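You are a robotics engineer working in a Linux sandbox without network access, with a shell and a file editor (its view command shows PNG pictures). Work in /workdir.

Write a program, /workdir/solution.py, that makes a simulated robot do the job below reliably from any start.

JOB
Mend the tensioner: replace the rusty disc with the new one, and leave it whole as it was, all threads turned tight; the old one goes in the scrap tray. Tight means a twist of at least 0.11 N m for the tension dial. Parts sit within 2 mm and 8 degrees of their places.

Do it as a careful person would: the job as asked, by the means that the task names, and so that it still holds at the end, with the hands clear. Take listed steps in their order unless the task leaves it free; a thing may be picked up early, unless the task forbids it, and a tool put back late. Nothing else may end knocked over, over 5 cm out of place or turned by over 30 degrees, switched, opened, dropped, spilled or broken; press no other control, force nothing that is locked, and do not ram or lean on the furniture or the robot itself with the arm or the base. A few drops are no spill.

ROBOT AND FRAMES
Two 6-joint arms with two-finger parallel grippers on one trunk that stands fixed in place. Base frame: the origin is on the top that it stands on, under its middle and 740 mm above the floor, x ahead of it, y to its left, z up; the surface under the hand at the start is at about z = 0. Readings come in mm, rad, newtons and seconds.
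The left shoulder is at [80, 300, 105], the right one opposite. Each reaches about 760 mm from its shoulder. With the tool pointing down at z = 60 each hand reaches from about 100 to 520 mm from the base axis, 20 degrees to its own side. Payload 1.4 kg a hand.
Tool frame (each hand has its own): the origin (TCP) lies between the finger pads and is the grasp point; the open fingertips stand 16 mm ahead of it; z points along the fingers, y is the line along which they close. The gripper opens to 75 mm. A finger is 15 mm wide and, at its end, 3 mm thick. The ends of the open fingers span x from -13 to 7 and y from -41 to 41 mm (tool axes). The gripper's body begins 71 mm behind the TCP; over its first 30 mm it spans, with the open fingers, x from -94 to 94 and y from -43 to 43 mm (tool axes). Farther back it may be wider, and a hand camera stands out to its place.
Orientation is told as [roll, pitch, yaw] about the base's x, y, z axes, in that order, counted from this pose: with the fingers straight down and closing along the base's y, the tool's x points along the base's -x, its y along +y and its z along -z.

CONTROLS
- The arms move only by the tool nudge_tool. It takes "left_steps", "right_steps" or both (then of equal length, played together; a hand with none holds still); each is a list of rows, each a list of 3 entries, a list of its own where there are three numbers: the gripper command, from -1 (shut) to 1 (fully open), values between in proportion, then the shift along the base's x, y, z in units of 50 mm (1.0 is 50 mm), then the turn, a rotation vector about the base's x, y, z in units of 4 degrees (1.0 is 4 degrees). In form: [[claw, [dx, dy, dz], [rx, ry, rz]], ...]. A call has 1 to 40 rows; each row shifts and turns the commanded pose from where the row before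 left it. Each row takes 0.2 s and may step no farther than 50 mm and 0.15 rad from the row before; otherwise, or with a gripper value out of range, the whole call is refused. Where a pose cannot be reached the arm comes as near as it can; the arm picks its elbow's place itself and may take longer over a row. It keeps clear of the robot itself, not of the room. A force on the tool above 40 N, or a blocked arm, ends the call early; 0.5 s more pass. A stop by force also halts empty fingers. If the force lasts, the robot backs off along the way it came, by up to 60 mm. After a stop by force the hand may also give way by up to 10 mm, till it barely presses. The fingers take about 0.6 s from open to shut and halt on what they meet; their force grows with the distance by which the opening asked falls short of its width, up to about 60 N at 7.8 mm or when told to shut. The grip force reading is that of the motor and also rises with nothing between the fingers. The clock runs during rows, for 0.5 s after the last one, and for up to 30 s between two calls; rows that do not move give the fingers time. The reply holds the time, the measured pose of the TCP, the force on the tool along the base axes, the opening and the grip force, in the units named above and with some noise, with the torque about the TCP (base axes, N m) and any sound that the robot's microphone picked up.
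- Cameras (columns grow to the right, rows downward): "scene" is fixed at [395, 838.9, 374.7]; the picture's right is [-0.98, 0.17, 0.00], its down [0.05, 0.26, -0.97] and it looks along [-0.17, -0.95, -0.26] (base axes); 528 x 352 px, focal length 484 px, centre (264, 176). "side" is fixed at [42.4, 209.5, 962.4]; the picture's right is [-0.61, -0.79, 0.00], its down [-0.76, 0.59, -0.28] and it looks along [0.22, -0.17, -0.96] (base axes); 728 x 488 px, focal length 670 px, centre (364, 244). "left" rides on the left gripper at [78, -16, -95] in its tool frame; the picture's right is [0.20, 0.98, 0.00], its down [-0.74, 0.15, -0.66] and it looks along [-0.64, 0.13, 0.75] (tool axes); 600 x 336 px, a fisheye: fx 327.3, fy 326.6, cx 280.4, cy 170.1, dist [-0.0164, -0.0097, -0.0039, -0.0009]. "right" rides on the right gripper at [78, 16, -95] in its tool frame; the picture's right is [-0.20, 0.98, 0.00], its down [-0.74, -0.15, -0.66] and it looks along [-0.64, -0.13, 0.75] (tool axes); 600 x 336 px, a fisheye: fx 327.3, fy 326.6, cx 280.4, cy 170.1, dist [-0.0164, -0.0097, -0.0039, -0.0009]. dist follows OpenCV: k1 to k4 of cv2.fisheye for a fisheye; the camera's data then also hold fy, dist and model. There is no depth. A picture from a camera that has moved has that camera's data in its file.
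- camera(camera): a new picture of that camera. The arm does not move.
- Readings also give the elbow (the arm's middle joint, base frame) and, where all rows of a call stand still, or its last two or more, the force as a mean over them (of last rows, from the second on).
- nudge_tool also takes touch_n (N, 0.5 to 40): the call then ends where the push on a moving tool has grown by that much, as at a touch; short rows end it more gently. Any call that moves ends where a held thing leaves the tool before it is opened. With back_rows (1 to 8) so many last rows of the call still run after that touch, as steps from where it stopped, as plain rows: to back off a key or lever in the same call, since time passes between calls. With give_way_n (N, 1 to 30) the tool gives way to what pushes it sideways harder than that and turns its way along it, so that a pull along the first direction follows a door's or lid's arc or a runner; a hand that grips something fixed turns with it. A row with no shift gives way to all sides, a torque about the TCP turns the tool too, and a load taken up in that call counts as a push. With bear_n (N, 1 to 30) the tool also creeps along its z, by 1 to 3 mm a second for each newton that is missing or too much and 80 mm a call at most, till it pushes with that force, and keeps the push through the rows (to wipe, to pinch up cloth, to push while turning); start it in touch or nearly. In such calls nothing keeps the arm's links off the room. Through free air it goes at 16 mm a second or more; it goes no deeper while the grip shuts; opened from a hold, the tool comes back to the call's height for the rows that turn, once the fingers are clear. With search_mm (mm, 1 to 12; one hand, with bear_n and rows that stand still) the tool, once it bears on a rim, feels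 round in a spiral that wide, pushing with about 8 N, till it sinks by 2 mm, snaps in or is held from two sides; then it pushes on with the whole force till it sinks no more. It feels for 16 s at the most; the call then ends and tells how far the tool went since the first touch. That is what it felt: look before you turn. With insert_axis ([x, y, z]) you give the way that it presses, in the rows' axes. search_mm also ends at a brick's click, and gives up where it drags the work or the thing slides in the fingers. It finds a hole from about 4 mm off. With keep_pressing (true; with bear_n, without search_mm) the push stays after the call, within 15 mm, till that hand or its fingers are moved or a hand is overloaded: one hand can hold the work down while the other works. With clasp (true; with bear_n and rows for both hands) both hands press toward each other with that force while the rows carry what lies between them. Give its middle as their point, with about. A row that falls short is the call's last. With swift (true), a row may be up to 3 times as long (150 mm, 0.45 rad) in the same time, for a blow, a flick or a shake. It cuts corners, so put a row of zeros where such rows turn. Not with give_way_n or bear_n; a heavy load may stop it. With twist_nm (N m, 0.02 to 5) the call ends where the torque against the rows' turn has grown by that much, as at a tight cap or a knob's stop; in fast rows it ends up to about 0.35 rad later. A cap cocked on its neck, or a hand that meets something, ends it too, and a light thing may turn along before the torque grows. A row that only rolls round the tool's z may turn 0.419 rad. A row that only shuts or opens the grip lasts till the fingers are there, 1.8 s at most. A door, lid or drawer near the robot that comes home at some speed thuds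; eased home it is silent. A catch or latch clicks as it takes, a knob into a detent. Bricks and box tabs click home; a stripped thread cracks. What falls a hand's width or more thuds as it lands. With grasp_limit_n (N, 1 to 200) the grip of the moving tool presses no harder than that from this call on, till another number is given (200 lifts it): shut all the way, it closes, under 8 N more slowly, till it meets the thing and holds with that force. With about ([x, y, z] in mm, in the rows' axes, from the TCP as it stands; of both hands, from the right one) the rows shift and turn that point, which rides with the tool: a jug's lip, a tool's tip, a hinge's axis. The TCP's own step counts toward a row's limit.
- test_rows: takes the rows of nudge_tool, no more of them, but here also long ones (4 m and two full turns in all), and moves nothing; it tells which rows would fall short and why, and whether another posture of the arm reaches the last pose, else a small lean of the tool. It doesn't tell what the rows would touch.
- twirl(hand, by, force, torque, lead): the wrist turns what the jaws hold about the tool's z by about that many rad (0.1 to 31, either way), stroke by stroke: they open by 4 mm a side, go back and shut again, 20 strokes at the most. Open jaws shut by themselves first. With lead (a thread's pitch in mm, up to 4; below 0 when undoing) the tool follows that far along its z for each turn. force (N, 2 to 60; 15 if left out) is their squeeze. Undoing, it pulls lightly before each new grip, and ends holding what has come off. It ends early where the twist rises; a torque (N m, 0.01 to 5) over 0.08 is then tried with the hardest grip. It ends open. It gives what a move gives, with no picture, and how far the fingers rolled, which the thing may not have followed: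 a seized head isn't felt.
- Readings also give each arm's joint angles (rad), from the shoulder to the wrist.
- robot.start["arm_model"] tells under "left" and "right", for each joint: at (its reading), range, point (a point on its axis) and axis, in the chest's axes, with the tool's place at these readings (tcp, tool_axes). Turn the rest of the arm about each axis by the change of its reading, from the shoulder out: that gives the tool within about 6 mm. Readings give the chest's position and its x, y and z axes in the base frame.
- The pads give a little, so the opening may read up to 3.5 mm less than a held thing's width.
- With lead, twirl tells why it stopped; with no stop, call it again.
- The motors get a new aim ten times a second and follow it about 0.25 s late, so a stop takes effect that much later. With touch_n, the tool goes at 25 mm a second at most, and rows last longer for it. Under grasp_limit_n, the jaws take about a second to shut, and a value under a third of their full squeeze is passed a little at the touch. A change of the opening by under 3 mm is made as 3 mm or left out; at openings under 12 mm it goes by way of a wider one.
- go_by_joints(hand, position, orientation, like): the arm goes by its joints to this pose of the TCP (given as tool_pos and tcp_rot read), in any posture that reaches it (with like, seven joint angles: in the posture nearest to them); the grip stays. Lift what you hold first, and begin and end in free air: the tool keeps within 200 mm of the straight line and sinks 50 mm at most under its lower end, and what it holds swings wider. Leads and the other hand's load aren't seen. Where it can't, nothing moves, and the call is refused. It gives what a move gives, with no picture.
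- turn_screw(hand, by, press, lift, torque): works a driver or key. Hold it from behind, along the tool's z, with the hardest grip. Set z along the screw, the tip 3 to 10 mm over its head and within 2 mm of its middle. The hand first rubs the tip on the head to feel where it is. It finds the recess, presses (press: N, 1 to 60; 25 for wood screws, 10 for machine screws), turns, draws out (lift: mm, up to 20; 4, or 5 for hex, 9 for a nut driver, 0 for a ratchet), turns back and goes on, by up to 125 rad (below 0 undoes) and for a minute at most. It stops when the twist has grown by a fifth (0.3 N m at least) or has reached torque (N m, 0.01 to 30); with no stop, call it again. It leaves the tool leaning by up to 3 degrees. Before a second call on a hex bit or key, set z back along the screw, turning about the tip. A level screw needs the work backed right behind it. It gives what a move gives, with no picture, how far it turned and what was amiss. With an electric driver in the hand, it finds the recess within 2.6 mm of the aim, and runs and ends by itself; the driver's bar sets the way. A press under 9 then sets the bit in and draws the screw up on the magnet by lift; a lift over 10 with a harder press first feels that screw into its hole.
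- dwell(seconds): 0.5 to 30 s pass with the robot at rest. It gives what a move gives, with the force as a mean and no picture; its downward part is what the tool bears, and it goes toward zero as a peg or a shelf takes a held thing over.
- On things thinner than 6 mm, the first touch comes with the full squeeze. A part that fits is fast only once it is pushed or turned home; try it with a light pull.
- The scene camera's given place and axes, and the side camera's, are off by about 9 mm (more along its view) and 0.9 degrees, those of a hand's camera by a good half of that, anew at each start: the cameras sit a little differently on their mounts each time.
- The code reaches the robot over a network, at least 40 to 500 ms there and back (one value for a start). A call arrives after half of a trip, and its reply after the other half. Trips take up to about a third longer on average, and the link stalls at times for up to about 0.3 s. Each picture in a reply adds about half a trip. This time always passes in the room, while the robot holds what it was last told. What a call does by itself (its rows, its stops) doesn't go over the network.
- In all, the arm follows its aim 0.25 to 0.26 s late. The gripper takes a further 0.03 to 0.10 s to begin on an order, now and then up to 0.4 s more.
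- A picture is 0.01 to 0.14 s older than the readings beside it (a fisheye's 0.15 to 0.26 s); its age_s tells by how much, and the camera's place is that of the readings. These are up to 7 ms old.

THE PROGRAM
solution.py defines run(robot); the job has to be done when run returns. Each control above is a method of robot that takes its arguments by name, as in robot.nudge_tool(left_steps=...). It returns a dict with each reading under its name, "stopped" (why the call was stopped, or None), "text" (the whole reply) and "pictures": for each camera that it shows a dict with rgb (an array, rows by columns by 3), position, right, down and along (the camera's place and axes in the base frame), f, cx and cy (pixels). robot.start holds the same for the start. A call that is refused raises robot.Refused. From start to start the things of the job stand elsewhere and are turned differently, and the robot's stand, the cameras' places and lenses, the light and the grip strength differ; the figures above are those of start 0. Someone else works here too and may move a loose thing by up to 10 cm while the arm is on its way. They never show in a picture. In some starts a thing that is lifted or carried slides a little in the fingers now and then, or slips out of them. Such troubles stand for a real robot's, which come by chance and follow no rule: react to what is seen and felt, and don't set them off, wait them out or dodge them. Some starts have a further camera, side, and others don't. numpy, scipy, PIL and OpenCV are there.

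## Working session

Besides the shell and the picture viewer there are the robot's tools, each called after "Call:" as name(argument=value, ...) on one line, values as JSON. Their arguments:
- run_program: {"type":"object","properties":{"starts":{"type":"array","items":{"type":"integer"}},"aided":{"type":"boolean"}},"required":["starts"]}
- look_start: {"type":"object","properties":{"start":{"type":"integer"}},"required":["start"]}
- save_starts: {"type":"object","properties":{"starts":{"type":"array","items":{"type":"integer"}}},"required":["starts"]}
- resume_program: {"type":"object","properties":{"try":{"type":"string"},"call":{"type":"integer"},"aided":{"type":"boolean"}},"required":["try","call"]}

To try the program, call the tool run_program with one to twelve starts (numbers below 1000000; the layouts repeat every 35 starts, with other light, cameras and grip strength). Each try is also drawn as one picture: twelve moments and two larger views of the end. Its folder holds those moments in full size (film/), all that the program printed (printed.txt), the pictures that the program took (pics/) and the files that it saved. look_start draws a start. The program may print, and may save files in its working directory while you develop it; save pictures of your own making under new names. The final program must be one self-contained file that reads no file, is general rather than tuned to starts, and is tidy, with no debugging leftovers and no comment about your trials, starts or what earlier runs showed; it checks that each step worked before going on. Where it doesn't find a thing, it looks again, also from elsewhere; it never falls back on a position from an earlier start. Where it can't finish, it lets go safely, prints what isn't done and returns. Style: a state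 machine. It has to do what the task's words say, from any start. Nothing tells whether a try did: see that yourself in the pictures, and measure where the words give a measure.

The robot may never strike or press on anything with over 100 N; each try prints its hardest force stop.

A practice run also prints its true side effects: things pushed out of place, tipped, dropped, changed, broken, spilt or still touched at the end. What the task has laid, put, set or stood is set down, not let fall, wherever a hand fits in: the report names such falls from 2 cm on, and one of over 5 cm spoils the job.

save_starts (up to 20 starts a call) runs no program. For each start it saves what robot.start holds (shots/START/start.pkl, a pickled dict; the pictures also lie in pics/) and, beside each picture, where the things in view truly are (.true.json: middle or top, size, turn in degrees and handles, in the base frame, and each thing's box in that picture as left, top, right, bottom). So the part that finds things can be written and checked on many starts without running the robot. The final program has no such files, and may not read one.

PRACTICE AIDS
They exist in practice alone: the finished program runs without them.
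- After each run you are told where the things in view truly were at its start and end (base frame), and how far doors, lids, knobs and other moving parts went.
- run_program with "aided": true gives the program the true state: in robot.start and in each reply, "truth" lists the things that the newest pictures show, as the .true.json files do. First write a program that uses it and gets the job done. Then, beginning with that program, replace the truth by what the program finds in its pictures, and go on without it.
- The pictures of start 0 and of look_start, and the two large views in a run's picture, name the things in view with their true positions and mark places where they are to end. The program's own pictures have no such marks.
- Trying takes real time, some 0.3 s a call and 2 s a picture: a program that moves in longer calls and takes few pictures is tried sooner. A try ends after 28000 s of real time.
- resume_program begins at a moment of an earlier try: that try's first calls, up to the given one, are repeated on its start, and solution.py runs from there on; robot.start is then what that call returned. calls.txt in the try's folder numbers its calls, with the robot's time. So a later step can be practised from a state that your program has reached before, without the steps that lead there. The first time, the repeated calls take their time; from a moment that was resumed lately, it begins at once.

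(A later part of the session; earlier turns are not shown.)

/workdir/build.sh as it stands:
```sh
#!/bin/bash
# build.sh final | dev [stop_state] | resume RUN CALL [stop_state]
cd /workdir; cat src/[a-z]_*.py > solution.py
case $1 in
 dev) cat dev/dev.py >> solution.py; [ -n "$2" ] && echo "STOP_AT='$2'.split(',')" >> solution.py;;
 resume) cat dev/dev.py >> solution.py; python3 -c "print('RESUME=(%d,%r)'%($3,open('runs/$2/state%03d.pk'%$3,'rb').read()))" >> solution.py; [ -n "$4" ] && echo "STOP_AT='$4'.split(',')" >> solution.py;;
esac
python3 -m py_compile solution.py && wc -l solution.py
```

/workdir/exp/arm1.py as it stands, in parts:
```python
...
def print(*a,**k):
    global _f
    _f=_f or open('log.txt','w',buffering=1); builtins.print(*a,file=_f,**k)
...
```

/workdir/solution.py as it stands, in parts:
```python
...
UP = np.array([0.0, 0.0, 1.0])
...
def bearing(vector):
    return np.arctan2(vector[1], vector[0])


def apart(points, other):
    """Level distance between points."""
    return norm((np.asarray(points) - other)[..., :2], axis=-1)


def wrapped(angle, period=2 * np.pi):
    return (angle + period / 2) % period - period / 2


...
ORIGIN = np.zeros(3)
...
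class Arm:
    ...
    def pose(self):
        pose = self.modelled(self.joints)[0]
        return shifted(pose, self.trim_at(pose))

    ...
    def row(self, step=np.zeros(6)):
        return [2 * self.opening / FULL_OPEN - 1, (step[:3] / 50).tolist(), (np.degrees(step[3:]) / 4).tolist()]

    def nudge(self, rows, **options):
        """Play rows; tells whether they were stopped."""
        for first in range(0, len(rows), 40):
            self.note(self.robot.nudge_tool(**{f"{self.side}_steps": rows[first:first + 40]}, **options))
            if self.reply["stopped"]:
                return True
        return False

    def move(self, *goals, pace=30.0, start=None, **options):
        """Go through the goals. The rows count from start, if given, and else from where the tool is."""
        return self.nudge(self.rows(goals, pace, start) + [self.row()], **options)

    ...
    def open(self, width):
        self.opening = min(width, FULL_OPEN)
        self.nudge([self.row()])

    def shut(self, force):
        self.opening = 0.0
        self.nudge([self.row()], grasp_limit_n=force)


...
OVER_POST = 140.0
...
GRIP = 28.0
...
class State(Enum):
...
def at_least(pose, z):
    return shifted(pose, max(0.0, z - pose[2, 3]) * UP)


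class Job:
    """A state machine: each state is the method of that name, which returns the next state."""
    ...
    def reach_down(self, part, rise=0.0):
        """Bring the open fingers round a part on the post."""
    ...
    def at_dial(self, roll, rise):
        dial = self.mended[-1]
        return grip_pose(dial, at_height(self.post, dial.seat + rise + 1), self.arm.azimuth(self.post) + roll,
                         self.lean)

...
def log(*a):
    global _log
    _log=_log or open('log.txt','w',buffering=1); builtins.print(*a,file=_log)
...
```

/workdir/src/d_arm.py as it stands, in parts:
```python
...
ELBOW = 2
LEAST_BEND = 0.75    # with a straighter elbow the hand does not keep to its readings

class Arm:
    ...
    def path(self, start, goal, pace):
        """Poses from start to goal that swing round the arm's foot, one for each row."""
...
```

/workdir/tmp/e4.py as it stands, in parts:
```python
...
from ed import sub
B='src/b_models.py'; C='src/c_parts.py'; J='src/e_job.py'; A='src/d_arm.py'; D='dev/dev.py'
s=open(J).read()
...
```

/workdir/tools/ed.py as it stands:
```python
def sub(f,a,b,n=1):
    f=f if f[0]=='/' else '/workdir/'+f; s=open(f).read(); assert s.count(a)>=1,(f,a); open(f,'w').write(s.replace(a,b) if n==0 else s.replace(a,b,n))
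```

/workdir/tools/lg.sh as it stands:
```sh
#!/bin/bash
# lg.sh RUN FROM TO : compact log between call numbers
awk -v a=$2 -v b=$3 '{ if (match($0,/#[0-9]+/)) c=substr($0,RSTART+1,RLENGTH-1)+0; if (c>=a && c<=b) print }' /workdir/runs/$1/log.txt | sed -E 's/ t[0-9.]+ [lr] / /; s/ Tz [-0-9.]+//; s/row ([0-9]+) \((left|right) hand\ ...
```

View /workdir/tmp/a.png

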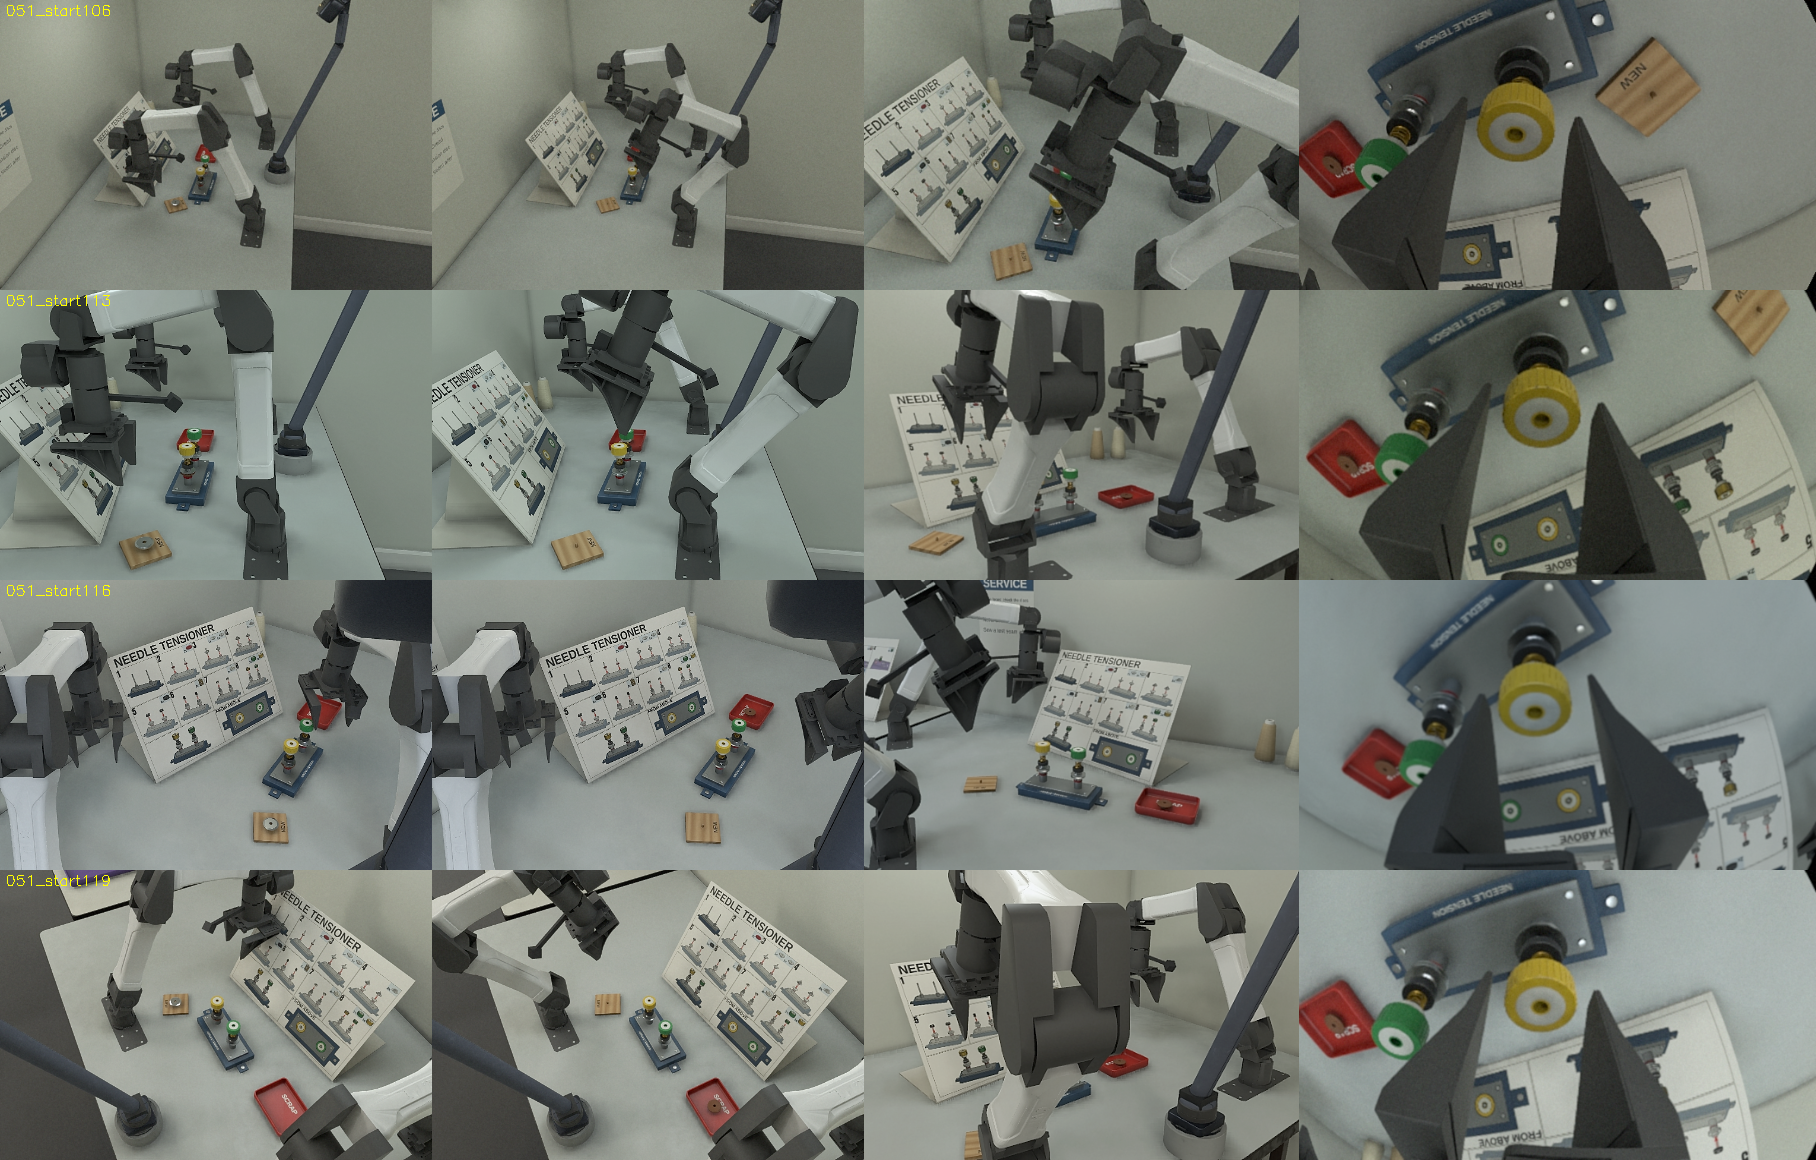

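```bash
cd /workdir && for r in runs/051_*; do echo "$(basename $r): $(grep 'twist_nm=0.28' $r/log.txt | sed -E 's/.*twist_nm=0.28 //' | tr '\n' '|')"; done; sh tools/lg.sh 051_start113 97 108;  sh tools/lg.sh 051_start113 336 436 | grep -v follow | cut -c1-150
```

```text
051_start106: row 9 (left hand): the torque grew by the amount asked; the comm|row 4 (left hand): the torque grew by the amount asked; the comm|
051_start109: row 6 (left hand): the torque grew by the amount asked; the comm|row 3 (left hand): the torque grew by the amount asked; the comm|
051_start113: row 9 (left hand): the torque grew by the amount asked; the comm|row 4 (left hand): the torque grew by the amount asked; the comm|
051_start116: row 9 (right hand): the torque grew by the amount asked; the com|row 4 (right hand): the torque grew by the amount asked; the com|
051_start117: row 9 (left hand): the torque grew by the amount asked; the comm|row 4 (left hand): the torque grew by the amount asked; the comm|
051_start119: row 6 (left hand): the torque grew by the amount asked; the comm|row 5 (left hand): the torque grew by the amount asked; the comm|
051_start120: row 6 (left hand): the torque grew by the amount asked; the comm|row 7 (left hand): the torque grew by the amount asked; the comm|
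051_start126: row 6 (right hand): the torque grew by the amount asked; the com|row 5 (right hand): the torque grew by the amount asked; the com|
051_start127: row 9 (left hand): the torque grew by the amount asked; the comm|row 4 (left hand): the torque grew by the amount asked; the comm|
051_start129: row 5 (left hand): the torque grew by the amount asked; the comm|row 3 (left hand): the torque grew by the amount asked; the comm|
051_start130: row 8 (left hand): the torque grew by the amount asked; the comm|row 3 (left hand): the torque grew by the amount asked; the comm|
051_start136: row 7 (left hand): the torque grew by the amount asked; the comm|row 3 (left hand): the torque grew by the amount asked; the comm|
 #97 n3 [225.7 158.3 130.8] tilt [-0.1 -0. ] F [0.1, -0.3, -2.0] w 20.7 
== PARK at call 97 spring collar
 stance [178.41 445.59 0.35] [0. 0.] ('postgap', np.float64(186.0))
 #99 n17 [179.1 445.7 89. ] tilt [0.2 0.5] F [0.3, -0.5, 0.2] w 20.7 
 #100 look held 21/0.64 pt [-0.54 -0.04 15.93]
 bare [178.41 445.59 0.35] True
 #101 n7 [177.3 444.1 34.3] tilt [-0.1 0. ] F [-0.1, 0.4, 0.8] w 3.2 STOP6 the held thing left the tool; the commanded p
== RECOVER at call 101 spring collar
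 #102 n1 [177.2 443.9 34.4] tilt [-0.1 0. ] F [-0.7, -0.3, 0.1] w 27.9 
 #103 n12 [176.6 442.7 139.7] tilt [-0.2 -0. ] F [-0.2, -0.3, -0.4] w 27.9 
== SEARCH at call 103 spring collar
 #105 n5 [141.1 423.6 149.7] tilt [-0. 0.1] F [1.1, 0.5, 0.6] w 75.0 
 #106 look
 find spring collar 1 [269.62 347.35 8.35] 22 -> None
 find spring collar 1 [226.91 165.58 24. ] 26 -> None
 find spring collar 1 [223.78 115.67 24. ] 26 -> None
 find spring collar 1 [220.66 65.77 24. ] 26 -> None
 find spring collar 1 [177.27 444.07 0.35] 150 -> (array([157.32, 445.29, 0.35]), 0, 0.87, (7.5, 8))
 #108 n6 [138.7 445.8 79.4] tilt [0.1 -0.1] F [-0.6, -0.6, -0.2] w 75.0 
 #336 n6 [226.6 156.3 138.2] tilt [0.1 0.1] F [0.4, 0.4, 0.7] w 28.1 
== PICK at call 336 spring collar
 test_rows: left hand would fall short: row 22 (row 22: the arm would meet the robot's body; short by 20.0 mm and 0.0 rad; no clear posture reaches th
 stance [157.82 445.94 0.36] [-20. 0.] ('postgap', np.float64(215.0))
 #339 n18 [159.6 446.9 65.2] tilt [0.2 0.1] F [-0.8, 0.1, -0.4] w 42.2 
 #340 look
 find spring collar 1 [157.82 445.94 0.36] 25 -> (array([159.13, 445.79, 0.42]), 0, 0.88, (7.5, 8))
 #341 n6 [159.1 445.9 25.1] tilt [0.2 0.1] F [-0.1, 0.4, 0.2] w 42.2 
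 #342 n11 [159.2 446.2 20.6] tilt [0.2 0.1] F [0.2, 0.1, 0.0] w 42.2 tn=3.0 
 #343 n4 [159.2 446.1 20.6] tilt [0.1 0.1] F [-0.8, 0.5, 0.6] w 42.2 
 level 4.58 expected 0.36
 #344 n2 [158.5 445.2 21.3] tilt [-0.2 -0.4] F [0.4, -0.2, -0.2] w 42.2 
 #345 look
 #346 n1 [158.8 446.1 21.8] tilt [-0. -0.3] F [0.2, -0.2, 0.2] w 20.7 gl=28.0 
 #347 look held 24/0.71 pt [2.53 -0.08 17.24]
 #348 n4 [159.4 445.8 41.2] tilt [-0.2 -0.5] F [0.0, 0.0, -0.6] w 20.7 
== PUT_ON at call 348 spring collar
 #349 n19 [228.9 155.3 139.9] tilt [0.3 -0.1] F [0.5, -0.6, -0.5] w 20.7 
 #350 look tens 177 tcp-post [2.54 -2.6 140. ] held 21/0.60 pt [2.63 -0.75 17.24] rel [0.14 -1.52 122.74]
 #351 n3 [228.2 157.4 131.5] tilt [-0.1 0.1] F [0.7, -0.2, 0.3] w 20.7 
 #352 look tens 178 tcp-post [1.61 -0.5 131.42] held 24/0.69 pt [2.47 -0.71 17.24] rel [-0.78 0.6 114.19]
 #353 n2 [228.6 157. 130.4] tilt [0. -0.1] F [-0.1, -0.3, 1.9] w 20.7 
 #354 look tens 173 tcp-post [2.26 -0.42 130.23] held 24/0.69 pt [2.53 -0.7 17.24] rel [-0.1 0.68 112.98]
 #355 n2 [228.6 157.1 130.1] tilt [-0. 0.] F [0.6, -0.6, 3.1] w 20.7 
 #356 look tens 175 tcp-post [2.2 -0.39 130.26] held 24/0.69 pt [2.52 -0.76 17.24] rel [-0.2 0.66 113.02]
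 #357 n2 [228.5 156.9 130.3] tilt [0. -0.] F [0.6, 0.0, 4.4] w 20.7 
 #358 look tens 173 tcp-post [2.21 -0.37 130.24] held 24/0.69 pt [2.51 -0.79 17.24] rel [-0.2 0.65 112.99]
 #359 n2 [228.6 157.2 130. ] tilt [0. -0.] F [0.3, -0.5, 7.0] w 20.7 
 #360 look tens 172 tcp-post [2.09 -0.42 130.24] held 25/0.71 pt [2.49 -0.79 17.24] rel [-0.3 0.58 113. ]
 #361 n2 [228.4 157.1 130.2] tilt [0.1 -0.1] F [0.8, -0.4, 8.3] w 20.7 
 #362 look tens 180 tcp-post [2.15 -0.36 130.21] held 22/0.65 pt [2.58 -0.58 17.24] rel [-0.15 0.84 112.97]
 #363 n2 [228.3 156.8 129.8] tilt [0.1 -0.1] F [0.6, -0.2, 9.5] w 20.7 
 #364 n16 [227.9 157.4 127.7] tilt [-0.3 0.4] F [-0.5, -0.2, -0.3] w 20.5 tn=3.0 STOP4 
 #365 look tens 174 tcp-post [1.54 -0.27 127.53] held 13/0.36 pt [2.58 -0.58 17.24] rel [-0.9 1.11 110.31]
 ON TIP 110.31 [1.12 -0.24 19.55]
 #366 n2 [229.9 155.2 132.4] tilt [0.1 0.1] F [0.5, -0.2, 0.0] w 20.5 
 #367 look tens 177 tcp-post [3.75 -2.33 132.53] held 19/0.53 pt [2.17 -0.58 19.55] rel [1.76 -1.37 112.97]
 #368 n2 [229.1 155.6 133.4] tilt [-0.3 0.4] F [-0.1, 0.3, 0.2] w 20.5 
 #369 look tens 180 tcp-post [2.81 -1.94 133.28] held 19/0.51 pt [2.47 -0.55 19.55] rel [0.51 -0.63 113.74]
 #370 n2 [228.6 156. 132.2] tilt [-0.1 -0.3] F [-1.1, 0.0, -0.5] w 20.5 
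 #371 look tens 177 tcp-post [1.58 -1.85 132.39] held 18/0.50 pt [2.47 -0.55 19.55] rel [-0.68 -0.7 112.84]
 #372 n2 [228.3 155.9 131.9] tilt [-0. -0.] F [0.0, -0.7, -0.7] w 20.5 
 #373 look tens 176 tcp-post [1.72 -1.87 131.93] held 20/0.54 pt [2.3 -0.43 19.55] rel [-0.35 -0.75 112.38]
 #374 n2 [228.6 155.9 131.9] tilt [0.2 0.1] F [-0.3, -0.5, 0.3] w 20.5 
 #375 look tens 176 tcp-post [2.33 -1.44 131.72] held 20/0.56 pt [2.3 -0.47 19.55] rel [0.3 -0.27 112.16]
 #376 n16 [226.9 157.6 123.7] tilt [-0.3 0.3] F [-1.2, 0.5, -0.8] w 20.5 tn=3.0 STOP6 
 #377 look tens 176 tcp-post [0.59 -0.23 123.64] held 19/0.51 pt [2.46 -0.81 19.55] rel [-1.88 0.84 104.1 ]
 #378 n12 [226.9 157.2 123.5] tilt [0. 0.2] F [-0.4, 0.1, 0.8] w 20.5 tn=5.0 STOP4 
 #379 look tens 180 tcp-post [0.53 -0.09 123.62] held 21/0.57 pt [2.4 -0.86 19.55] rel [-1.87 0.86 104.07]
 #380 n12 [227.2 157.7 123.6] tilt [-0.1 0.2] F [-0.3, 0.4, 1.3] w 20.5 tn=5.0 STOP4 
 #381 look tens 177 tcp-post [0.52 -0.01 123.61] held 21/0.57 pt [2.44 -0.8 19.55] rel [-1.88 1.01 104.06]
 #382 n12 [226.9 157.6 123.6] tilt [-0.2 0.1] F [-0.5, 0.3, 0.4] w 20.5 tn=7.0 STOP5 
 #383 look tens 173 tcp-post [0.46 -0.04 123.63] held 21/0.57 pt [2.42 -0.75 19.55] rel [-1.93 0.99 104.08]
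 #384 n12 [226.6 157.4 123.5] tilt [-0.2 -0.1] F [-0.5, 0.2, 0.5] w 20.5 tn=7.0 STOP5 
 #385 look tens 172 tcp-post [0.48 -0.05 123.57] held 20/0.54 pt [2.39 -0.66 19.55] rel [-1.81 1.01 104.02]
 #386 n12 [227. 157.7 123.7] tilt [0.1 -0.2] F [0.2, 0.1, -0.1] w 20.5 tn=9.0 STOP6 
 #387 look tens 175 tcp-post [0.48 0.01 123.65] held 17/0.46 pt [2.39 -0.66 19.55] rel [-1.76 1.01 104.09]
 #388 n12 [227. 157.7 123.9] tilt [0.1 -0.2] F [-0.5, -0.2, 1.0] w 20.5 tn=9.0 STOP6 
 #389 look tens 180 tcp-post [0.47 -0.02 123.91] held 20/0.54 pt [2.34 -0.78 19.55] rel [-1.78 0.84 104.35]
 #390 n3 [230. 155.9 136.8] tilt [0.3 0.2] F [0.3, 0.3, -0.4] w 20.5 
== PARK at call 390 spring collar
 stance [178.41 445.59 0.45] [0. 0.] ('postgap', np.float64(188.0))
 #392 n17 [176.8 449.4 92.6] tilt [-0.2 0.2] F [0.1, 0.3, -0.3] w 20.5 
 #393 look held 14/0.39 pt [2.34 -0.78 19.55]
 bare [178.41 445.59 0.45] True
 #394 n7 [181.1 447.6 31.1] tilt [0.2 -0.1] F [-0.7, -0.9, -0.4] w 20.5 
 #395 n13 [179.8 446.7 24.2] tilt [0. -0.3] F [-0.8, -0.7, 0.1] w 20.5 tn=3.0 STOP6 
 #396 n1 [180.9 446.8 24.1] tilt [0. -0.1] F [0.0, -0.2, 0.0] w 34.6 
 #397 n5 [180.4 445.6 57.8] tilt [-0.2 -0.5] F [-0.1, -0.1, -0.4] w 34.6 
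 stands [178.9 444.28 4.64]
 #398 look
 find spring collar 1 [178.9 444.28 4.64] 10 -> (array([178.7 , 444.73, 4.48]), 0, 0.67, (7.5, 8))
== PICK at call 398 spring collar
 stance [178.9 444.28 4.64] [-20. 0.] ('postgap', np.float64(212.0))
 #400 n6 [180.1 444.7 68.5] tilt [0.2 0.1] F [-0.4, -0.5, -0.2] w 41.6 
 #401 look
 find spring collar 1 [178.9 444.28 4.64] 25 -> (array([178.65, 445.44, 4.48]), 0, 0.85, (7.5, 8))
 #402 n6 [179.1 446. 27.9] tilt [0.4 0.3] F [-0.7, -0.9, 0.1] w 41.6 
 #403 n10 [178.9 445.3 17.8] tilt [-0.2 -0.3] F [0.0, 0.9, 0.2] w 41.6 tn=3.0 STOP8 
 #404 n4 [179.4 445.6 17.5] tilt [-0.2 -0.3] F [0.0, 0.0, 3.8] w 41.6 
 level 1.42 expected 4.64
 #405 n2 [179. 445.9 17.6] tilt [-0.2 -0.3] F [0.9, 0.5, 1.8] w 41.6 
 #406 look
 #407 n2 [179.2 445.6 17.6] tilt [-0. -0.1] F [0.5, -0.1, 0.7] w 41.6 
 #408 look
 #409 n2 [179.4 445.5 17.7] tilt [-0. -0.1] F [0.4, 0.0, 0.5] w 41.6 
 #410 look
 #411 n2 [179.9 446.5 18.2] tilt [-0.2 0.2] F [-0.8, -0.7, -0.5] w 41.6 
 #412 look
 #413 n1 [181. 447.4 18.6] tilt [-0.1 0.4] F [0.0, 0.8, 0.1] w 21.1 gl=28.0 
 #414 look held 31/0.94 pt [1.19 -0.24 17.17]
 #415 n3 [180.9 446.9 37.1] tilt [-0.1 0.4] F [0.7, 0.2, -0.1] w 21.1 
== PUT_ON at call 415 spring collar
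 #416 n18 [227.4 158.9 142.3] tilt [0. -0.3] F [0.0, -0.4, -0.1] w 21.1 
 #417 look tens 181 tcp-post [1.6 1.39 142.47] held 31/0.91 pt [1.14 -0.17 17.17] rel [0.65 1.91 125.3 ]
 #418 n3 [227.8 157. 130.9] tilt [0. 0.3] F [-0.1, 0.4, -0.3] w 21.1 
 #419 look tens 174 tcp-post [1.6 -0.66 130.52] held 31/0.91 pt [1.23 -0.24 17.17] rel [0.48 0.03 113.36]
 #420 n17 [226.7 157.4 124. ] tilt [-0.3 0.5] F [-0.8, 0.8, -0.8] w 20.9 tn=3.0 STOP5 
 #421 look tens 182 tcp-post [0.38 0.25 124.22] held 31/0.91 pt [1.16 -0.19 17.17] rel [-0.74 0.98 107.06]
 ON TIP 107.06 [1.77 -0.33 16.23]
 #422 n2 [227.8 157.4 129.7] tilt [-0.2 0.2] F [-0.2, -0.7, -0.6] w 20.9 
 #423 look tens 176 tcp-post [1.33 -0.65 129.65] held 30/0.88 pt [2. -0.29 16.23] rel [-0.41 0.5 113.43]
 #424 n2 [228.6 156.4 130.5] tilt [0. 0.] F [0.4, 0.2, -0.4] w 20.9 
 #425 look tens 175 tcp-post [1.83 -1.07 130.56] held 28/0.80 pt [2.01 -0.45 16.23] rel [0.03 -0.1 114.34]
 #426 n17 [227.6 156.7 127.4] tilt [0. -0.] F [0.4, 0.1, -0.3] w 20.9 tn=3.0 STOP5 
 #427 look tens 177 tcp-post [1.25 -0.72 127.28] held 29/0.85 pt [1.78 -0.41 16.23] rel [-0.36 0.15 111.05]
 ON TIP 111.05 [-0.18 0.04 19.28]
 #428 n2 [228.3 156.6 131.8] tilt [0.2 -0.1] F [0.4, 0.1, -0.3] w 20.9 
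 #429 look tens 174 tcp-post [1.77 -1.23 131.7 ] held 34/1.00 pt [-0.22 0.15 19.28] rel [2.1 -1.28 112.43]
 #430 n2 [226.3 156.9 133.1] tilt [0.1 0. ] F [0.7, -0.6, 0.1] w 20.9 
 #431 look tens 172 tcp-post [0.26 0.05 133.14] held 34/0.97 pt [-0.3 0.21 19.28] rel [0.68 -0.01 113.86]
 #432 n2 [226.3 158.2 132.4] tilt [0.1 0. ] F [-0.2, 0.0, 0.6] w 20.9 
 #433 look tens 167 tcp-post [-0.06 0.16 132.47] held 33/0.94 pt [-0.31 0.15 19.28] rel [0.3 0.08 113.19]
 #434 n17 [226.7 157.6 108.9] tilt [0.1 -0.1] F [-0.4, -0.1, -0.9] w 20.9 tn=5.0 STOP17 
 #435 look tens 155 tcp-post [-0.23 -0.12 108.62] held 25/0.71 pt [-0.3 0.12 19.28] rel [0.1 -0.19 89.34]
 #436 n1 [226.3 157.4 108.5] tilt [0.1 0.1] F [-0.3, 0.0, -0.7] w 35.0 
```

```bash
cd /workdir && python3 - <<'E'
import sys; sys.path.insert(0,'tools')
from ed import sub
sub('src/d_arm.py','LEAST_BEND = 0.75    # with a straighter elbow the hand does not keep to its readings','LEAST_BEND = 0.75    # a pose that needs a straighter elbow counts as out of reach')
E
rm -rf src_v6 && cp -r src src_v6 && ./build.sh final && awk 'length>120{print FILENAME": "FNR}' solution.py; grep -nE "open\(|pickle|truth|import os|log\(|print\(" solution.py | grep -v -E "arm\.open|def open" ; python3 -m pyflakes solution.py 2>&1 | head; grep -n "#" solution.py | grep -v "# ----" | cut -c1-170; md5sum solution.py
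```

```text
1612 solution.py
932:                print(f"Stopped in {state.name}: {trouble}")
941:        print("Not done: " + "; ".join(undone) + "." if undone else "The tensioner is mended.")
python3.13: No module named pyflakes
204:# Points on an edge, its direction there, the side on which the feature is high, and the layer:
205:# an edge is hidden where a mask is greater than its layer.
320:FINGER_TIP = 16.0    # ahead of the TCP
321:FINGER_FRONT = 6.0   # the fingers' flat side, towards the camera
357:# The tensioner's axes: origin on the table between the posts, x towards the green post, y away from the label.
364:FLANGES = {1: 54.5, 2: 57.5}   # heights of the two discs' rims, by their places in the stack
452:THREAD = 4.0         # how far the dial travels on its thread
456:# seat: height of the underside on the post; width: where the fingers take it; clear: how far above the
457:# underside the fingertips stay; face: radius and height of a ring on it that shows its colour; lying: on its side.
460:STANDING = [3, 3, 0.3, 0.01, 0.01, 0.3]   # how well the pose of a part on the table is known before its fit
637:LEVER = np.array([1, 1, 1, 200, 200, 200])   # weighs turns against shifts
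639:LEAST_BEND = 0.75    # a pose that needs a straighter elbow counts as out of reach
661:        self.mount = inv(self.read) @ picture.pose   # the camera's pose in the tool's axes
720:        self.errors = np.zeros(9)       # of the six joint readings and of the foot's place
721:        self.sightings = []             # joint readings, and where the camera truly was
722:        self.trim = np.zeros(6)         # what those errors left unexplained at the last sighting
822:HIGH = 146.0         # a TCP this high carries a part clear over the dials
826:BOARD = 90.0         # the instruction board stands at least so far behind the posts, and leans back
829:ROLL = 1.4           # the hand turns the dial from this far on one side to as far on the other
830:TIP = 0.6            # the hand leans this far either way to tip a part up
831:FLIP = 0.95          # and this far back to turn a disc over
838:# point: the middle of the part's underside in the tool's axes; lean: of the hand while the part is upright.
864:ATTEMPTS = {State.CHOOSE: 60, State.TAKE_OFF: 60, State.SHAKE_OFF: 60, State.TIP_UP: 6}   # else 24 for a state
904:        self.colour = None          # of the dial on the post that is mended
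906:        self.lean = 0.0             # with which the hand works at the post
907:        self.stack = []             # the parts on that post, from the bottom up
908:        self.mended = []            # and those that are to be there in the end
909:        self.old = None             # the rusty disc
910:        self.places = {}            # of the loose parts, by name
911:        self.fallen = set()         # names of those that may not stand upright
912:        self.levels = []            # points where the table was felt
913:        self.rest = None            # outlines, as last seen
916:        self.found = None           # how the wanted part was last seen
8b1b468932f40c0f7d45522c7a93afed  solution.py
```

Call:
run_program(starts=[105,107,108,110,111,112,114,115,118,121,122,123])

```text
start 105: the program ran to its end; ended at 797 s after 423 calls; force stops 0; side effects: none; picture: runs/052_start105/film.png
truly, at the start (base frame, mm): 
truly, at the end (base frame, mm): felt washer middle [309.0, 132.0, 44.0], turned -134.0 degrees; new disc middle [309.0, 133.0, 51.0], turned 95.0 degrees; disc middle [309.0, 132.0, 61.0], turned -175.0 degrees; release collar middle [309.0, 133.0, 70.0], turned -136.0 degrees; tension spring middle [309.0, 132.0, 82.0], turned -137.0 degrees; spring collar middle [309.0, 132.0, 94.0], turned -136.0 degrees; felt washer middle [250.0, 73.0, 44.0], turned -135.0 degrees; disc middle [250.0, 73.0, 51.0], turned -135.0 degrees; disc middle [250.0, 73.0, 61.0], turned -135.0 degrees; release collar middle [250.0, 73.0, 70.0], turned -135.0 degrees; tension spring middle [250.0, 73.0, 82.0], turned -135.0 degrees; spring collar middle [250.0, 73.0, 94.0], turned -135.0 degrees; tension dial middle [309.0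, 132.0, 106.0], turned -76.0 degrees; tension dial middle [250.0, 73.0, 106.0], turned -135.0 degrees; rusty disc middle [139.0, -86.0, 9.0], turned 142.0 degrees; scrap tray top [138.0, -81.0, 4.0], turned -135.0 degrees
The tensioner is mended.

start 107: the program ran to its end; ended at 776 s after 429 calls; force stops 0; side effects: none; picture: runs/052_start107/film.png
truly, at the start (base frame, mm): 
truly, at the end (base frame, mm): new disc middle [309.0, 132.0, 51.0], turned 138.0 degrees; disc middle [309.0, 133.0, 61.0], turned -166.0 degrees; release collar middle [309.0, 132.0, 70.0], turned -137.0 degrees; tension spring middle [309.0, 132.0, 82.0], turned -137.0 degrees; disc middle [250.0, 73.0, 51.0], turned -135.0 degrees; disc middle [250.0, 73.0, 61.0], turned -135.0 degrees; release collar middle [250.0, 73.0, 70.0], turned -135.0 degrees; tension spring middle [250.0, 73.0, 82.0], turned -135.0 degrees; tension dial middle [309.0, 132.0, 106.0], turned -68.0 degrees; tension dial middle [250.0, 73.0, 106.0], turned -135.0 degrees; rusty disc middle [139.0, -83.0, 9.0], turned 130.0 degrees; scrap tray top [138.0, -81.0, 4.0], turned -135.0 degrees; thread cone middle [265.0, -477.0, 57.0], turned -135.0 degrees; spares rest middle [255.0, 243.0, 8.0], turned -142.0 degrees; thread cone middle [194.0, -513.0, 57.0], turned -65.0 degrees; scrap tray middle [138.0, -81.0, 10.0], turned -135.0 degrees
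The tensioner is mended.

start 108: the program ran to its end; ended at 635 s after 427 calls; force stops 0; side effects: none; picture: runs/052_start108/film.png
truly, at the start (base frame, mm): 
truly, at the end (base frame, mm): new disc middle [309.0, 133.0, 51.0], turned 129.0 degrees; disc middle [309.0, 133.0, 61.0], turned -137.0 degrees; release collar middle [309.0, 133.0, 70.0], turned -149.0 degrees; tension spring middle [309.0, 132.0, 82.0], turned -137.0 degrees; disc middle [250.0, 73.0, 51.0], turned -135.0 degrees; disc middle [250.0, 73.0, 61.0], turned -135.0 degrees; release collar middle [250.0, 73.0, 70.0], turned -135.0 degrees; tension spring middle [250.0, 73.0, 82.0], turned -135.0 degrees; tension dial middle [309.0, 132.0, 106.0], turned -62.0 degrees; tension dial middle [250.0, 73.0, 106.0], turned -135.0 degrees; rusty disc middle [139.0, -84.0, 9.0], turned 141.0 degrees; scrap tray top [138.0, -81.0, 4.0], turned -135.0 degrees; leaflet middle [485.0, -27.0, 133.0], turned -145.0 degrees; thread cone middle [265.0, -477.0, 57.0], turned -135.0 degrees; spares rest middle [403.0, 249.0, 8.0], turned -124.0 degrees; scrap tray middle [138.0, -81.0, 10.0], turned -135.0 degrees
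The tensioner is mended.

start 110: the program ran to its end; ended at 753 s after 421 calls; force stops 0; side effects: none; picture: runs/052_start110/film.png
truly, at the start (base frame, mm): 
truly, at the end (base frame, mm): felt washer middle [309.0, 132.0, 44.0], turned -135.0 degrees; new disc middle [309.0, 132.0, 51.0], turned 73.0 degrees; disc middle [309.0, 132.0, 61.0], turned -155.0 degrees; release collar middle [309.0, 133.0, 70.0], turned -137.0 degrees; tension spring middle [309.0, 133.0, 82.0], turned -138.0 degrees; spring collar middle [309.0, 133.0, 94.0], turned -136.0 degrees; disc middle [250.0, 73.0, 51.0], turned -135.0 degrees; disc middle [250.0, 73.0, 61.0], turned -135.0 degrees; release collar middle [250.0, 73.0, 70.0], turned -135.0 degrees; tension spring middle [250.0, 73.0, 82.0], turned -135.0 degrees; spring collar middle [250.0, 73.0, 94.0], turned -135.0 degrees; tension dial middle [309.0, 132.0, 106.0], turned -69.0 degrees; tension dial middle [250.0, 73.0, 106.0], turned -135.0 degrees; rusty disc middle [139.0, -84.0, 9.0], turned 140.0 degrees; scrap tray top [138.0, -81.0, 4.0], turned -135.0 degrees; leaflet middle [462.0, -24.0, 133.0], turned -144.0 degrees
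The tensioner is mended.

start 111: the program ran to its end; ended at 641 s after 428 calls; force stops 0; side effects: none; picture: runs/052_start111/film.png
truly, at the start (base frame, mm): 
truly, at the end (base frame, mm): 
The tensioner is mended.

start 112: the program ran to its end; ended at 639 s after 413 calls; force stops 0; side effects: none; picture: runs/052_start112/film.png
truly, at the start (base frame, mm): felt washer middle [309.0, 132.0, 44.0], turned -135.0 degrees; new disc middle [427.0, 123.0, 13.0], turned -170.0 degrees; disc middle [309.0, 132.0, 61.0], turned -135.0 degrees; release collar middle [309.0, 132.0, 70.0], turned -135.0 degrees; tension spring middle [309.0, 132.0, 82.0], turned -135.0 degrees; disc middle [250.0, 73.0, 51.0], turned -135.0 degrees; disc middle [250.0, 73.0, 61.0], turned -135.0 degrees; release collar middle [250.0, 73.0, 70.0], turned -135.0 degrees; tension spring middle [250.0, 73.0, 82.0], turned -135.0 degrees; tension dial middle [309.0, 132.0, 106.0], turned -135.0 degrees; tension dial middle [250.0, 73.0, 106.0], turned -135.0 degrees; rusty disc middle [309.0, 132.0, 51.0], turned -135.0 degrees; scrap tray top [138.0, -81.0, 4.0], turned -135.0 degrees; thread cone middle [265.0, -477.0, 57.0], turned -135.0 degrees; spares rest middle [427.0, 123.0, 8.0], turned -170.0 degrees; thread cone middle [194.0, -513.0, 57.0], turned -65.0 degrees
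truly, at the end (base frame, mm): 
The tensioner is mended.

start 114: the program ran to its end; ended at 657 s after 412 calls; force stops 0; side effects: none; picture: runs/052_start114/film.png
truly, at the start (base frame, mm): felt washer middle [309.0, 132.0, 44.0], turned -135.0 degrees; new disc middle [269.0, 223.0, 13.0], turned -137.0 degrees; disc middle [309.0, 132.0, 61.0], turned -135.0 degrees; release collar middle [309.0, 132.0, 70.0], turned -135.0 degrees; tension spring middle [309.0, 132.0, 82.0], turned -135.0 degrees; spring collar middle [309.0, 132.0, 94.0], turned -135.0 degrees; felt washer middle [250.0, 73.0, 44.0], turned -135.0 degrees; disc middle [250.0, 73.0, 51.0], turned -135.0 degrees; disc middle [250.0, 73.0, 61.0], turned -135.0 degrees; release collar middle [250.0, 73.0, 70.0], turned -135.0 degrees; tension spring middle [250.0, 73.0, 82.0], turned -135.0 degrees; spring collar middle [250.0, 73.0, 94.0], turned -135.0 degrees; tension dial middle [309.0, 132.0, 106.0], turned -135.0 degrees; tension dial middle [250.0, 73.0, 106.0], turned -135.0 degrees; rusty disc middle [309.0, 132.0, 51.0], turned -135.0 degrees; scrap tray top [138.0, -81.0, 4.0], turned -135.0 degrees
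truly, at the end (base frame, mm): felt washer middle [309.0, 133.0, 44.0], turned -136.0 degrees; new disc middle [309.0, 132.0, 51.0], turned 149.0 degrees; disc middle [309.0, 133.0, 61.0], turned -137.0 degrees; release collar middle [309.0, 133.0, 70.0], turned -136.0 degrees; tension spring middle [309.0, 133.0, 82.0], turned -137.0 degrees; spring collar middle [309.0, 132.0, 94.0], turned -136.0 degrees; felt washer middle [250.0, 73.0, 44.0], turned -135.0 degrees; disc middle [250.0, 73.0, 51.0], turned -135.0 degrees; disc middle [250.0, 73.0, 61.0], turned -135.0 degrees; release collar middle [250.0, 73.0, 70.0], turned -135.0 degrees; tension spring middle [250.0, 73.0, 82.0], turned -135.0 degrees; spring collar middle [250.0, 73.0, 94.0], turned -135.0 degrees; tension dial middle [309.0, 132.0, 106.0], turned -65.0 degrees; tension dial middle [250.0, 73.0, 106.0], turned -135.0 degrees; rusty disc middle [139.0, -84.0, 9.0], turned 160.0 degrees; scrap tray top [138.0, -81.0, 4.0], turned -135.0 degrees
The tensioner is mended.

start 115: the program ran to its end; ended at 686 s after 472 calls; force stops 0; side effects: none; picture: runs/052_start115/film.png
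truly, at the start (base frame, mm): 
truly, at the end (base frame, mm): 
The tensioner is mended.

start 118: the program ran to its end; ended at 704 s after 478 calls; force stops 0; side effects: none; picture: runs/052_start118/film.png
truly, at the start (base frame, mm): felt washer middle [309.0, 132.0, 44.0], turned -135.0 degrees; new disc middle [355.0, 283.0, 13.0], turned -143.0 degrees; disc middle [309.0, 132.0, 61.0], turned -135.0 degrees; release collar middle [309.0, 132.0, 70.0], turned -135.0 degrees; tension spring middle [309.0, 132.0, 82.0], turned -135.0 degrees; spring collar middle [309.0, 132.0, 94.0], turned -135.0 degrees; disc middle [250.0, 73.0, 51.0], turned -135.0 degrees; disc middle [250.0, 73.0, 61.0], turned -135.0 degrees; release collar middle [250.0, 73.0, 70.0], turned -135.0 degrees; tension spring middle [250.0, 73.0, 82.0], turned -135.0 degrees; tension dial middle [309.0, 132.0, 106.0], turned -135.0 degrees; tension dial middle [250.0, 73.0, 106.0], turned -135.0 degrees; rusty disc middle [309.0, 132.0, 51.0], turned -135.0 degrees; scrap tray top [138.0, -81.0, 4.0], turned -135.0 degrees; spares rest middle [355.0, 283.0, 8.0], turned -143.0 degrees; thread cone middle [265.0, -477.0, 57.0], turned -135.0 degrees
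truly, at the end (base frame, mm): 
The tensioner is mended.

start 121: the program ran to its end; ended at 653 s after 431 calls; force stops 0; side effects: none; picture: runs/052_start121/film.png
truly, at the start (base frame, mm): 
truly, at the end (base frame, mm): felt washer middle [309.0, 133.0, 44.0], turned -136.0 degrees; new disc middle [309.0, 132.0, 51.0], turned 142.0 degrees; disc middle [309.0, 133.0, 61.0], turned -176.0 degrees; release collar middle [309.0, 132.0, 70.0], turned -156.0 degrees; tension spring middle [309.0, 132.0, 82.0], turned -136.0 degrees; spring collar middle [309.0, 132.0, 94.0], turned -136.0 degrees; felt washer middle [250.0, 73.0, 44.0], turned -135.0 degrees; disc middle [250.0, 73.0, 51.0], turned -135.0 degrees; disc middle [250.0, 73.0, 61.0], turned -135.0 degrees; release collar middle [250.0, 73.0, 70.0], turned -135.0 degrees; tension spring middle [250.0, 73.0, 82.0], turned -135.0 degrees; spring collar middle [250.0, 73.0, 94.0], turned -135.0 degrees; tension dial middle [309.0, 132.0, 106.0], turned -75.0 degrees; tension dial middle [250.0, 73.0, 106.0], turned -135.0 degrees; rusty disc middle [139.0, -85.0, 9.0], turned 139.0 degrees; scrap tray top [138.0, -81.0, 4.0], turned -135.0 degrees
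The tensioner is mended.

start 122: the program ran to its end; ended at 643 s after 422 calls; force stops 0; side effects: none; picture: runs/052_start122/film.png
truly, at the start (base frame, mm): 
truly, at the end (base frame, mm): felt washer middle [225.0, 212.0, 44.0], turned -89.0 degrees; new disc middle [225.0, 212.0, 51.0], turned -159.0 degrees; disc middle [225.0, 212.0, 61.0], turned -109.0 degrees; release collar middle [225.0, 212.0, 70.0], turned -108.0 degrees; tension spring middle [225.0, 212.0, 82.0], turned -89.0 degrees; spring collar middle [225.0, 212.0, 94.0], turned -88.0 degrees; disc middle [225.0, 128.0, 51.0], turned -90.0 degrees; disc middle [225.0, 128.0, 61.0], turned -90.0 degrees; release collar middle [225.0, 128.0, 70.0], turned -90.0 degrees; tension spring middle [225.0, 128.0, 82.0], turned -90.0 degrees; spring collar middle [225.0, 128.0, 94.0], turned -90.0 degrees; tension dial middle [225.0, 212.0, 106.0], turned -87.0 degrees; tension dial middle [225.0, 128.0, 106.0], turned -90.0 degrees; rusty disc middle [255.0, -58.0, 9.0], turned -119.0 degrees; scrap tray top [255.0, -60.0, 4.0], turned -90.0 degrees; thread cone middle [600.0, -325.0, 57.0], turned -20.0 degrees
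The tensioner is mended.

start 123: the program ran to its end; ended at 664 s after 481 calls; force stops 0; side effects: none; picture: runs/052_start123/film.png
truly, at the start (base frame, mm): 
truly, at the end (base frame, mm): 
The tensioner is mended.
```

```bash
cd /workdir && python3 - <<'E'
import cv2,numpy as np,glob
im=cv2.imread('runs/052_start111/film.png'); print(im.shape)
rows=[]
for s in (111,112,115,118,123):
    r=f'runs/052_start{s}'
    im=cv2.imread(r+'/film.png'); h=im.shape[0]
    cv2.imwrite(f'tmp/f{s}.png',im)
E
ls exp; ls runs/052_start111/film; grep -n -A12 "== TIGHTEN" runs/051_start109/log.txt | cut -c1-220
```

```text
(1000, 1280, 3)
arm1.py
cling1.py
cling2.py
cling3.py
cling4.py
cling5.py
cling6.py
cling7.py
drop2.py
drops.py
e1.py
e2.py
e3.py
e4.py
e5.py
e6.py
e7.py
e8.py
e9.py
g1.py
g10.py
g11.py
g12.py
g2.py
g3.py
g4.py
g5.py
g6.py
g7.py
g8.py
g9.py
lib0.py
near1.py
rand_drops.py
unscrew_slip.py
vis0.py
00_0s.png
01_25s.png
02_56s.png
03_98s.png
04_127s.png
05_157s.png
06_198s.png
07_246s.png
08_307s.png
09_426s.png
10_527s.png
11_641s.png
525:== TIGHTEN at call 429 
526-  #430 t650.6 l n8 [279.7 156.7 117.4] tilt [-0.3  0.2] F [0.1, -0.5, 0.0] Tz 0.03 w 47.9 
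527-  #431 t652.0 l n1 [279.5 157.2 117.5] tilt [-0.3  0.3] F [-0.1, 0.1, -0.5] Tz -0.02 w 31.0 grasp_limit_n=36.4 
528-  #432 t654.9 l n38 [279.4 156.6 117.5] tilt [-0.5  0.1] F [0.0, 0.2, 0.9] Tz 0.04 w 31.0 twist_nm=0.28 row 6 (left hand): the torque grew by the amount asked; the comm
529-  #433 t656.3 l n38 [279.3 156.6 117.7] tilt [-0.5  0.1] F [0.6, 0.1, 0.6] Tz 0.01 w 31.0 twist_nm=0.28 row 3 (left hand): the torque grew by the amount asked; the comm
530-  #434 t657.3 l n1 [279.3 156.7 117.7] tilt [-0.5  0.1] F [0.0, 0.2, 0.3] Tz -0.01 w 47.9 
531-  #435 t659.4 l n7 [278.2 156.9 118.1] tilt [-0.3  0.2] F [0.1, 0.1, -0.6] Tz 0.0 w 47.9 
532-    #436 look tens 158 tcp-post [ -0.17   0.47 118.24] trim [0.7 0.4 0.2][ 0.1 -0.1  0.2]
533-    rise dial 0.25 56 1.0
534-== RETREAT at call 436 
535-  #437 t660.4 l n1 [278.7 157.9 118.3] tilt [-0.3  0.2] F [0.1, 0.2, -0.3] Tz -0.01 w 47.9 
536-  #438 t661.8 l n4 [278.8 158.4 139.3] tilt [-0.2  0.2] F [-0.3, -0.6, -1.0] Tz 0.02 w 47.9 
537-  #439 t664.8 l n12 [189.9 300.3 219.8] tilt [23.5  0.4] F [-0.2, 0.4, 0.2] Tz 0.01 w 47.9 
```

View /workdir/runs/052_start111/film.png

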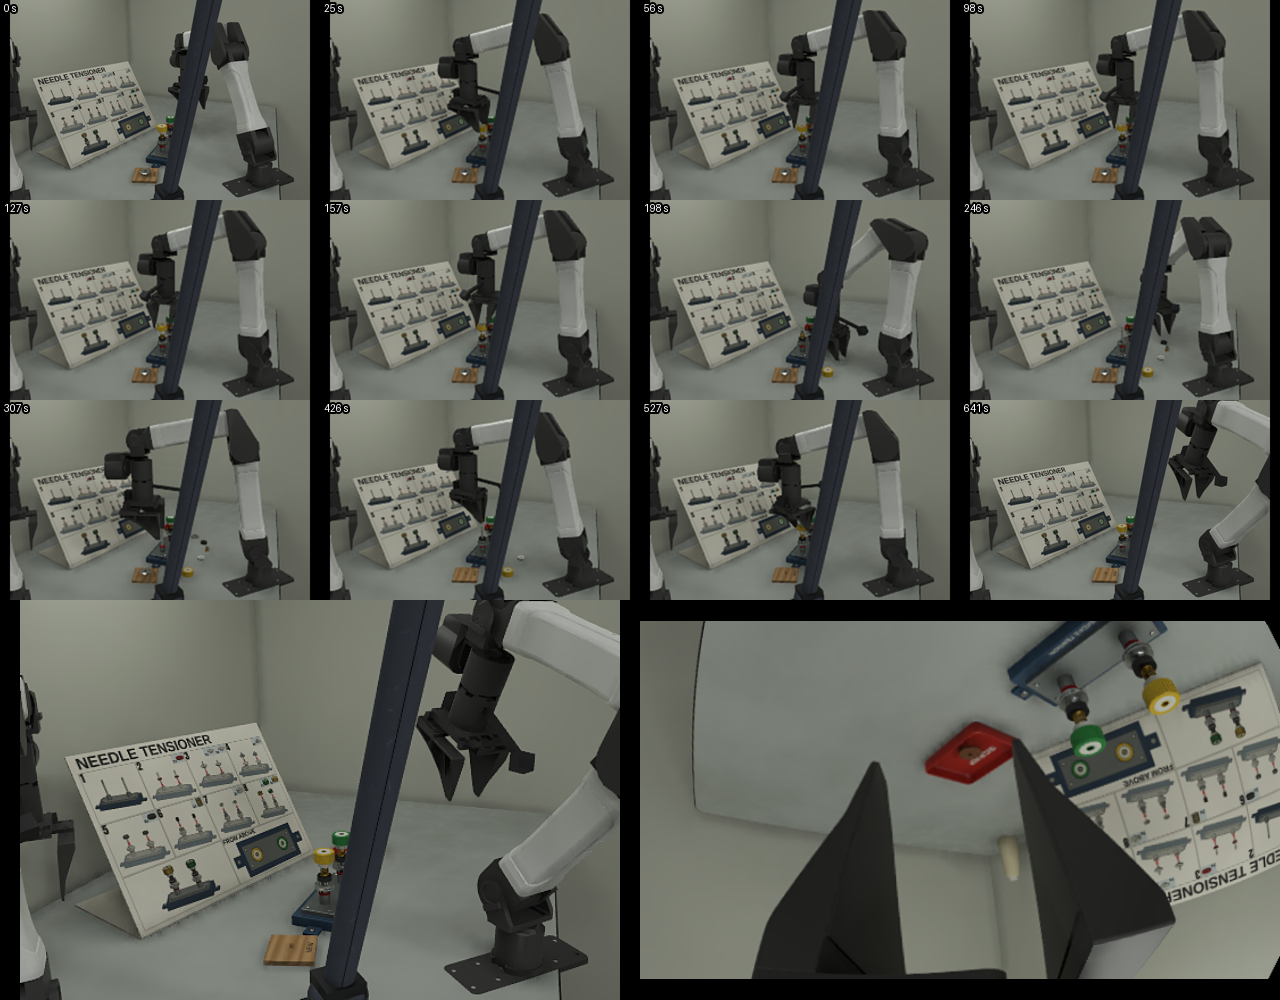

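```bash
cd /workdir && cat > tools/fin.py <<'E'
# fin.py out RUN... : the two large end views of each run
import sys,cv2,numpy as np
ims=[]
for r in sys.argv[2:]:
    im=cv2.imread(f'/workdir/runs/{r}/film.png')[600:]; im=(255*(im/255.)**0.75).astype(np.uint8); cv2.putText(im,r,(25,20),0,0.6,(0,255,255),2); ims.append(im)
cv2.imwrite(sys.argv[1],np.vstack(ims))
E
python3 tools/fin.py tmp/a.png 052_start112 052_start115 052_start118 052_start123
cp solution.py tmp/final_solution.py
./build.sh resume 051_start109 436 && cat >> solution.py <<'E'
def _measure(s):
    arm=s.arm; dial=s.mended[-1]
    def angle():
        t=s.robot.camera(camera='scene').get('truth') or []
        t+=s.robot.camera(camera='side').get('truth') or [] if 'side' in s.robot.start['pictures'] else []
        return [x.get('turn',x) for x in t if x['name']=='tension dial' and apart(np.array(x.get('middle') or x.get('centre')),s.post)<20][:1]
    log('EXP start',angle())
    for sign,name in ((-1,'tighten'),(1,'undo')):
        arm.move(s.at_dial(-0.3*sign,0)); arm.shut(1.3*GRIP)
        for step in (0.02,0.04,0.06,0.09,0.12,0.16,0.22,0.3) if sign>0 else (0.02,0.04,0.06,0.09,0.12):
            r0=bearing(-arm.pose[:3,0])
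            arm.nudge([arm.row(np.r_[ORIGIN,sign*step/2*UP])]*2+[arm.row()]*3)
            log('EXP',name,step,'rolled',round(np.degrees(wrapped(bearing(-arm.pose[:3,0])-r0)),1),'Tz',arm.reply[arm.side+'_wrist_torque'][2])
        arm.open(dial.width+16); arm.move(s.at_dial(0,0)); arm.move(at_least(arm.pose,OVER_POST),pace=10); log('EXP after',name,angle()); s.reach_down(dial,1)
    return State.DONE
Job.retreat=_measure
E
```

```text
1733 solution.py
```

View /workdir/tmp/a.png

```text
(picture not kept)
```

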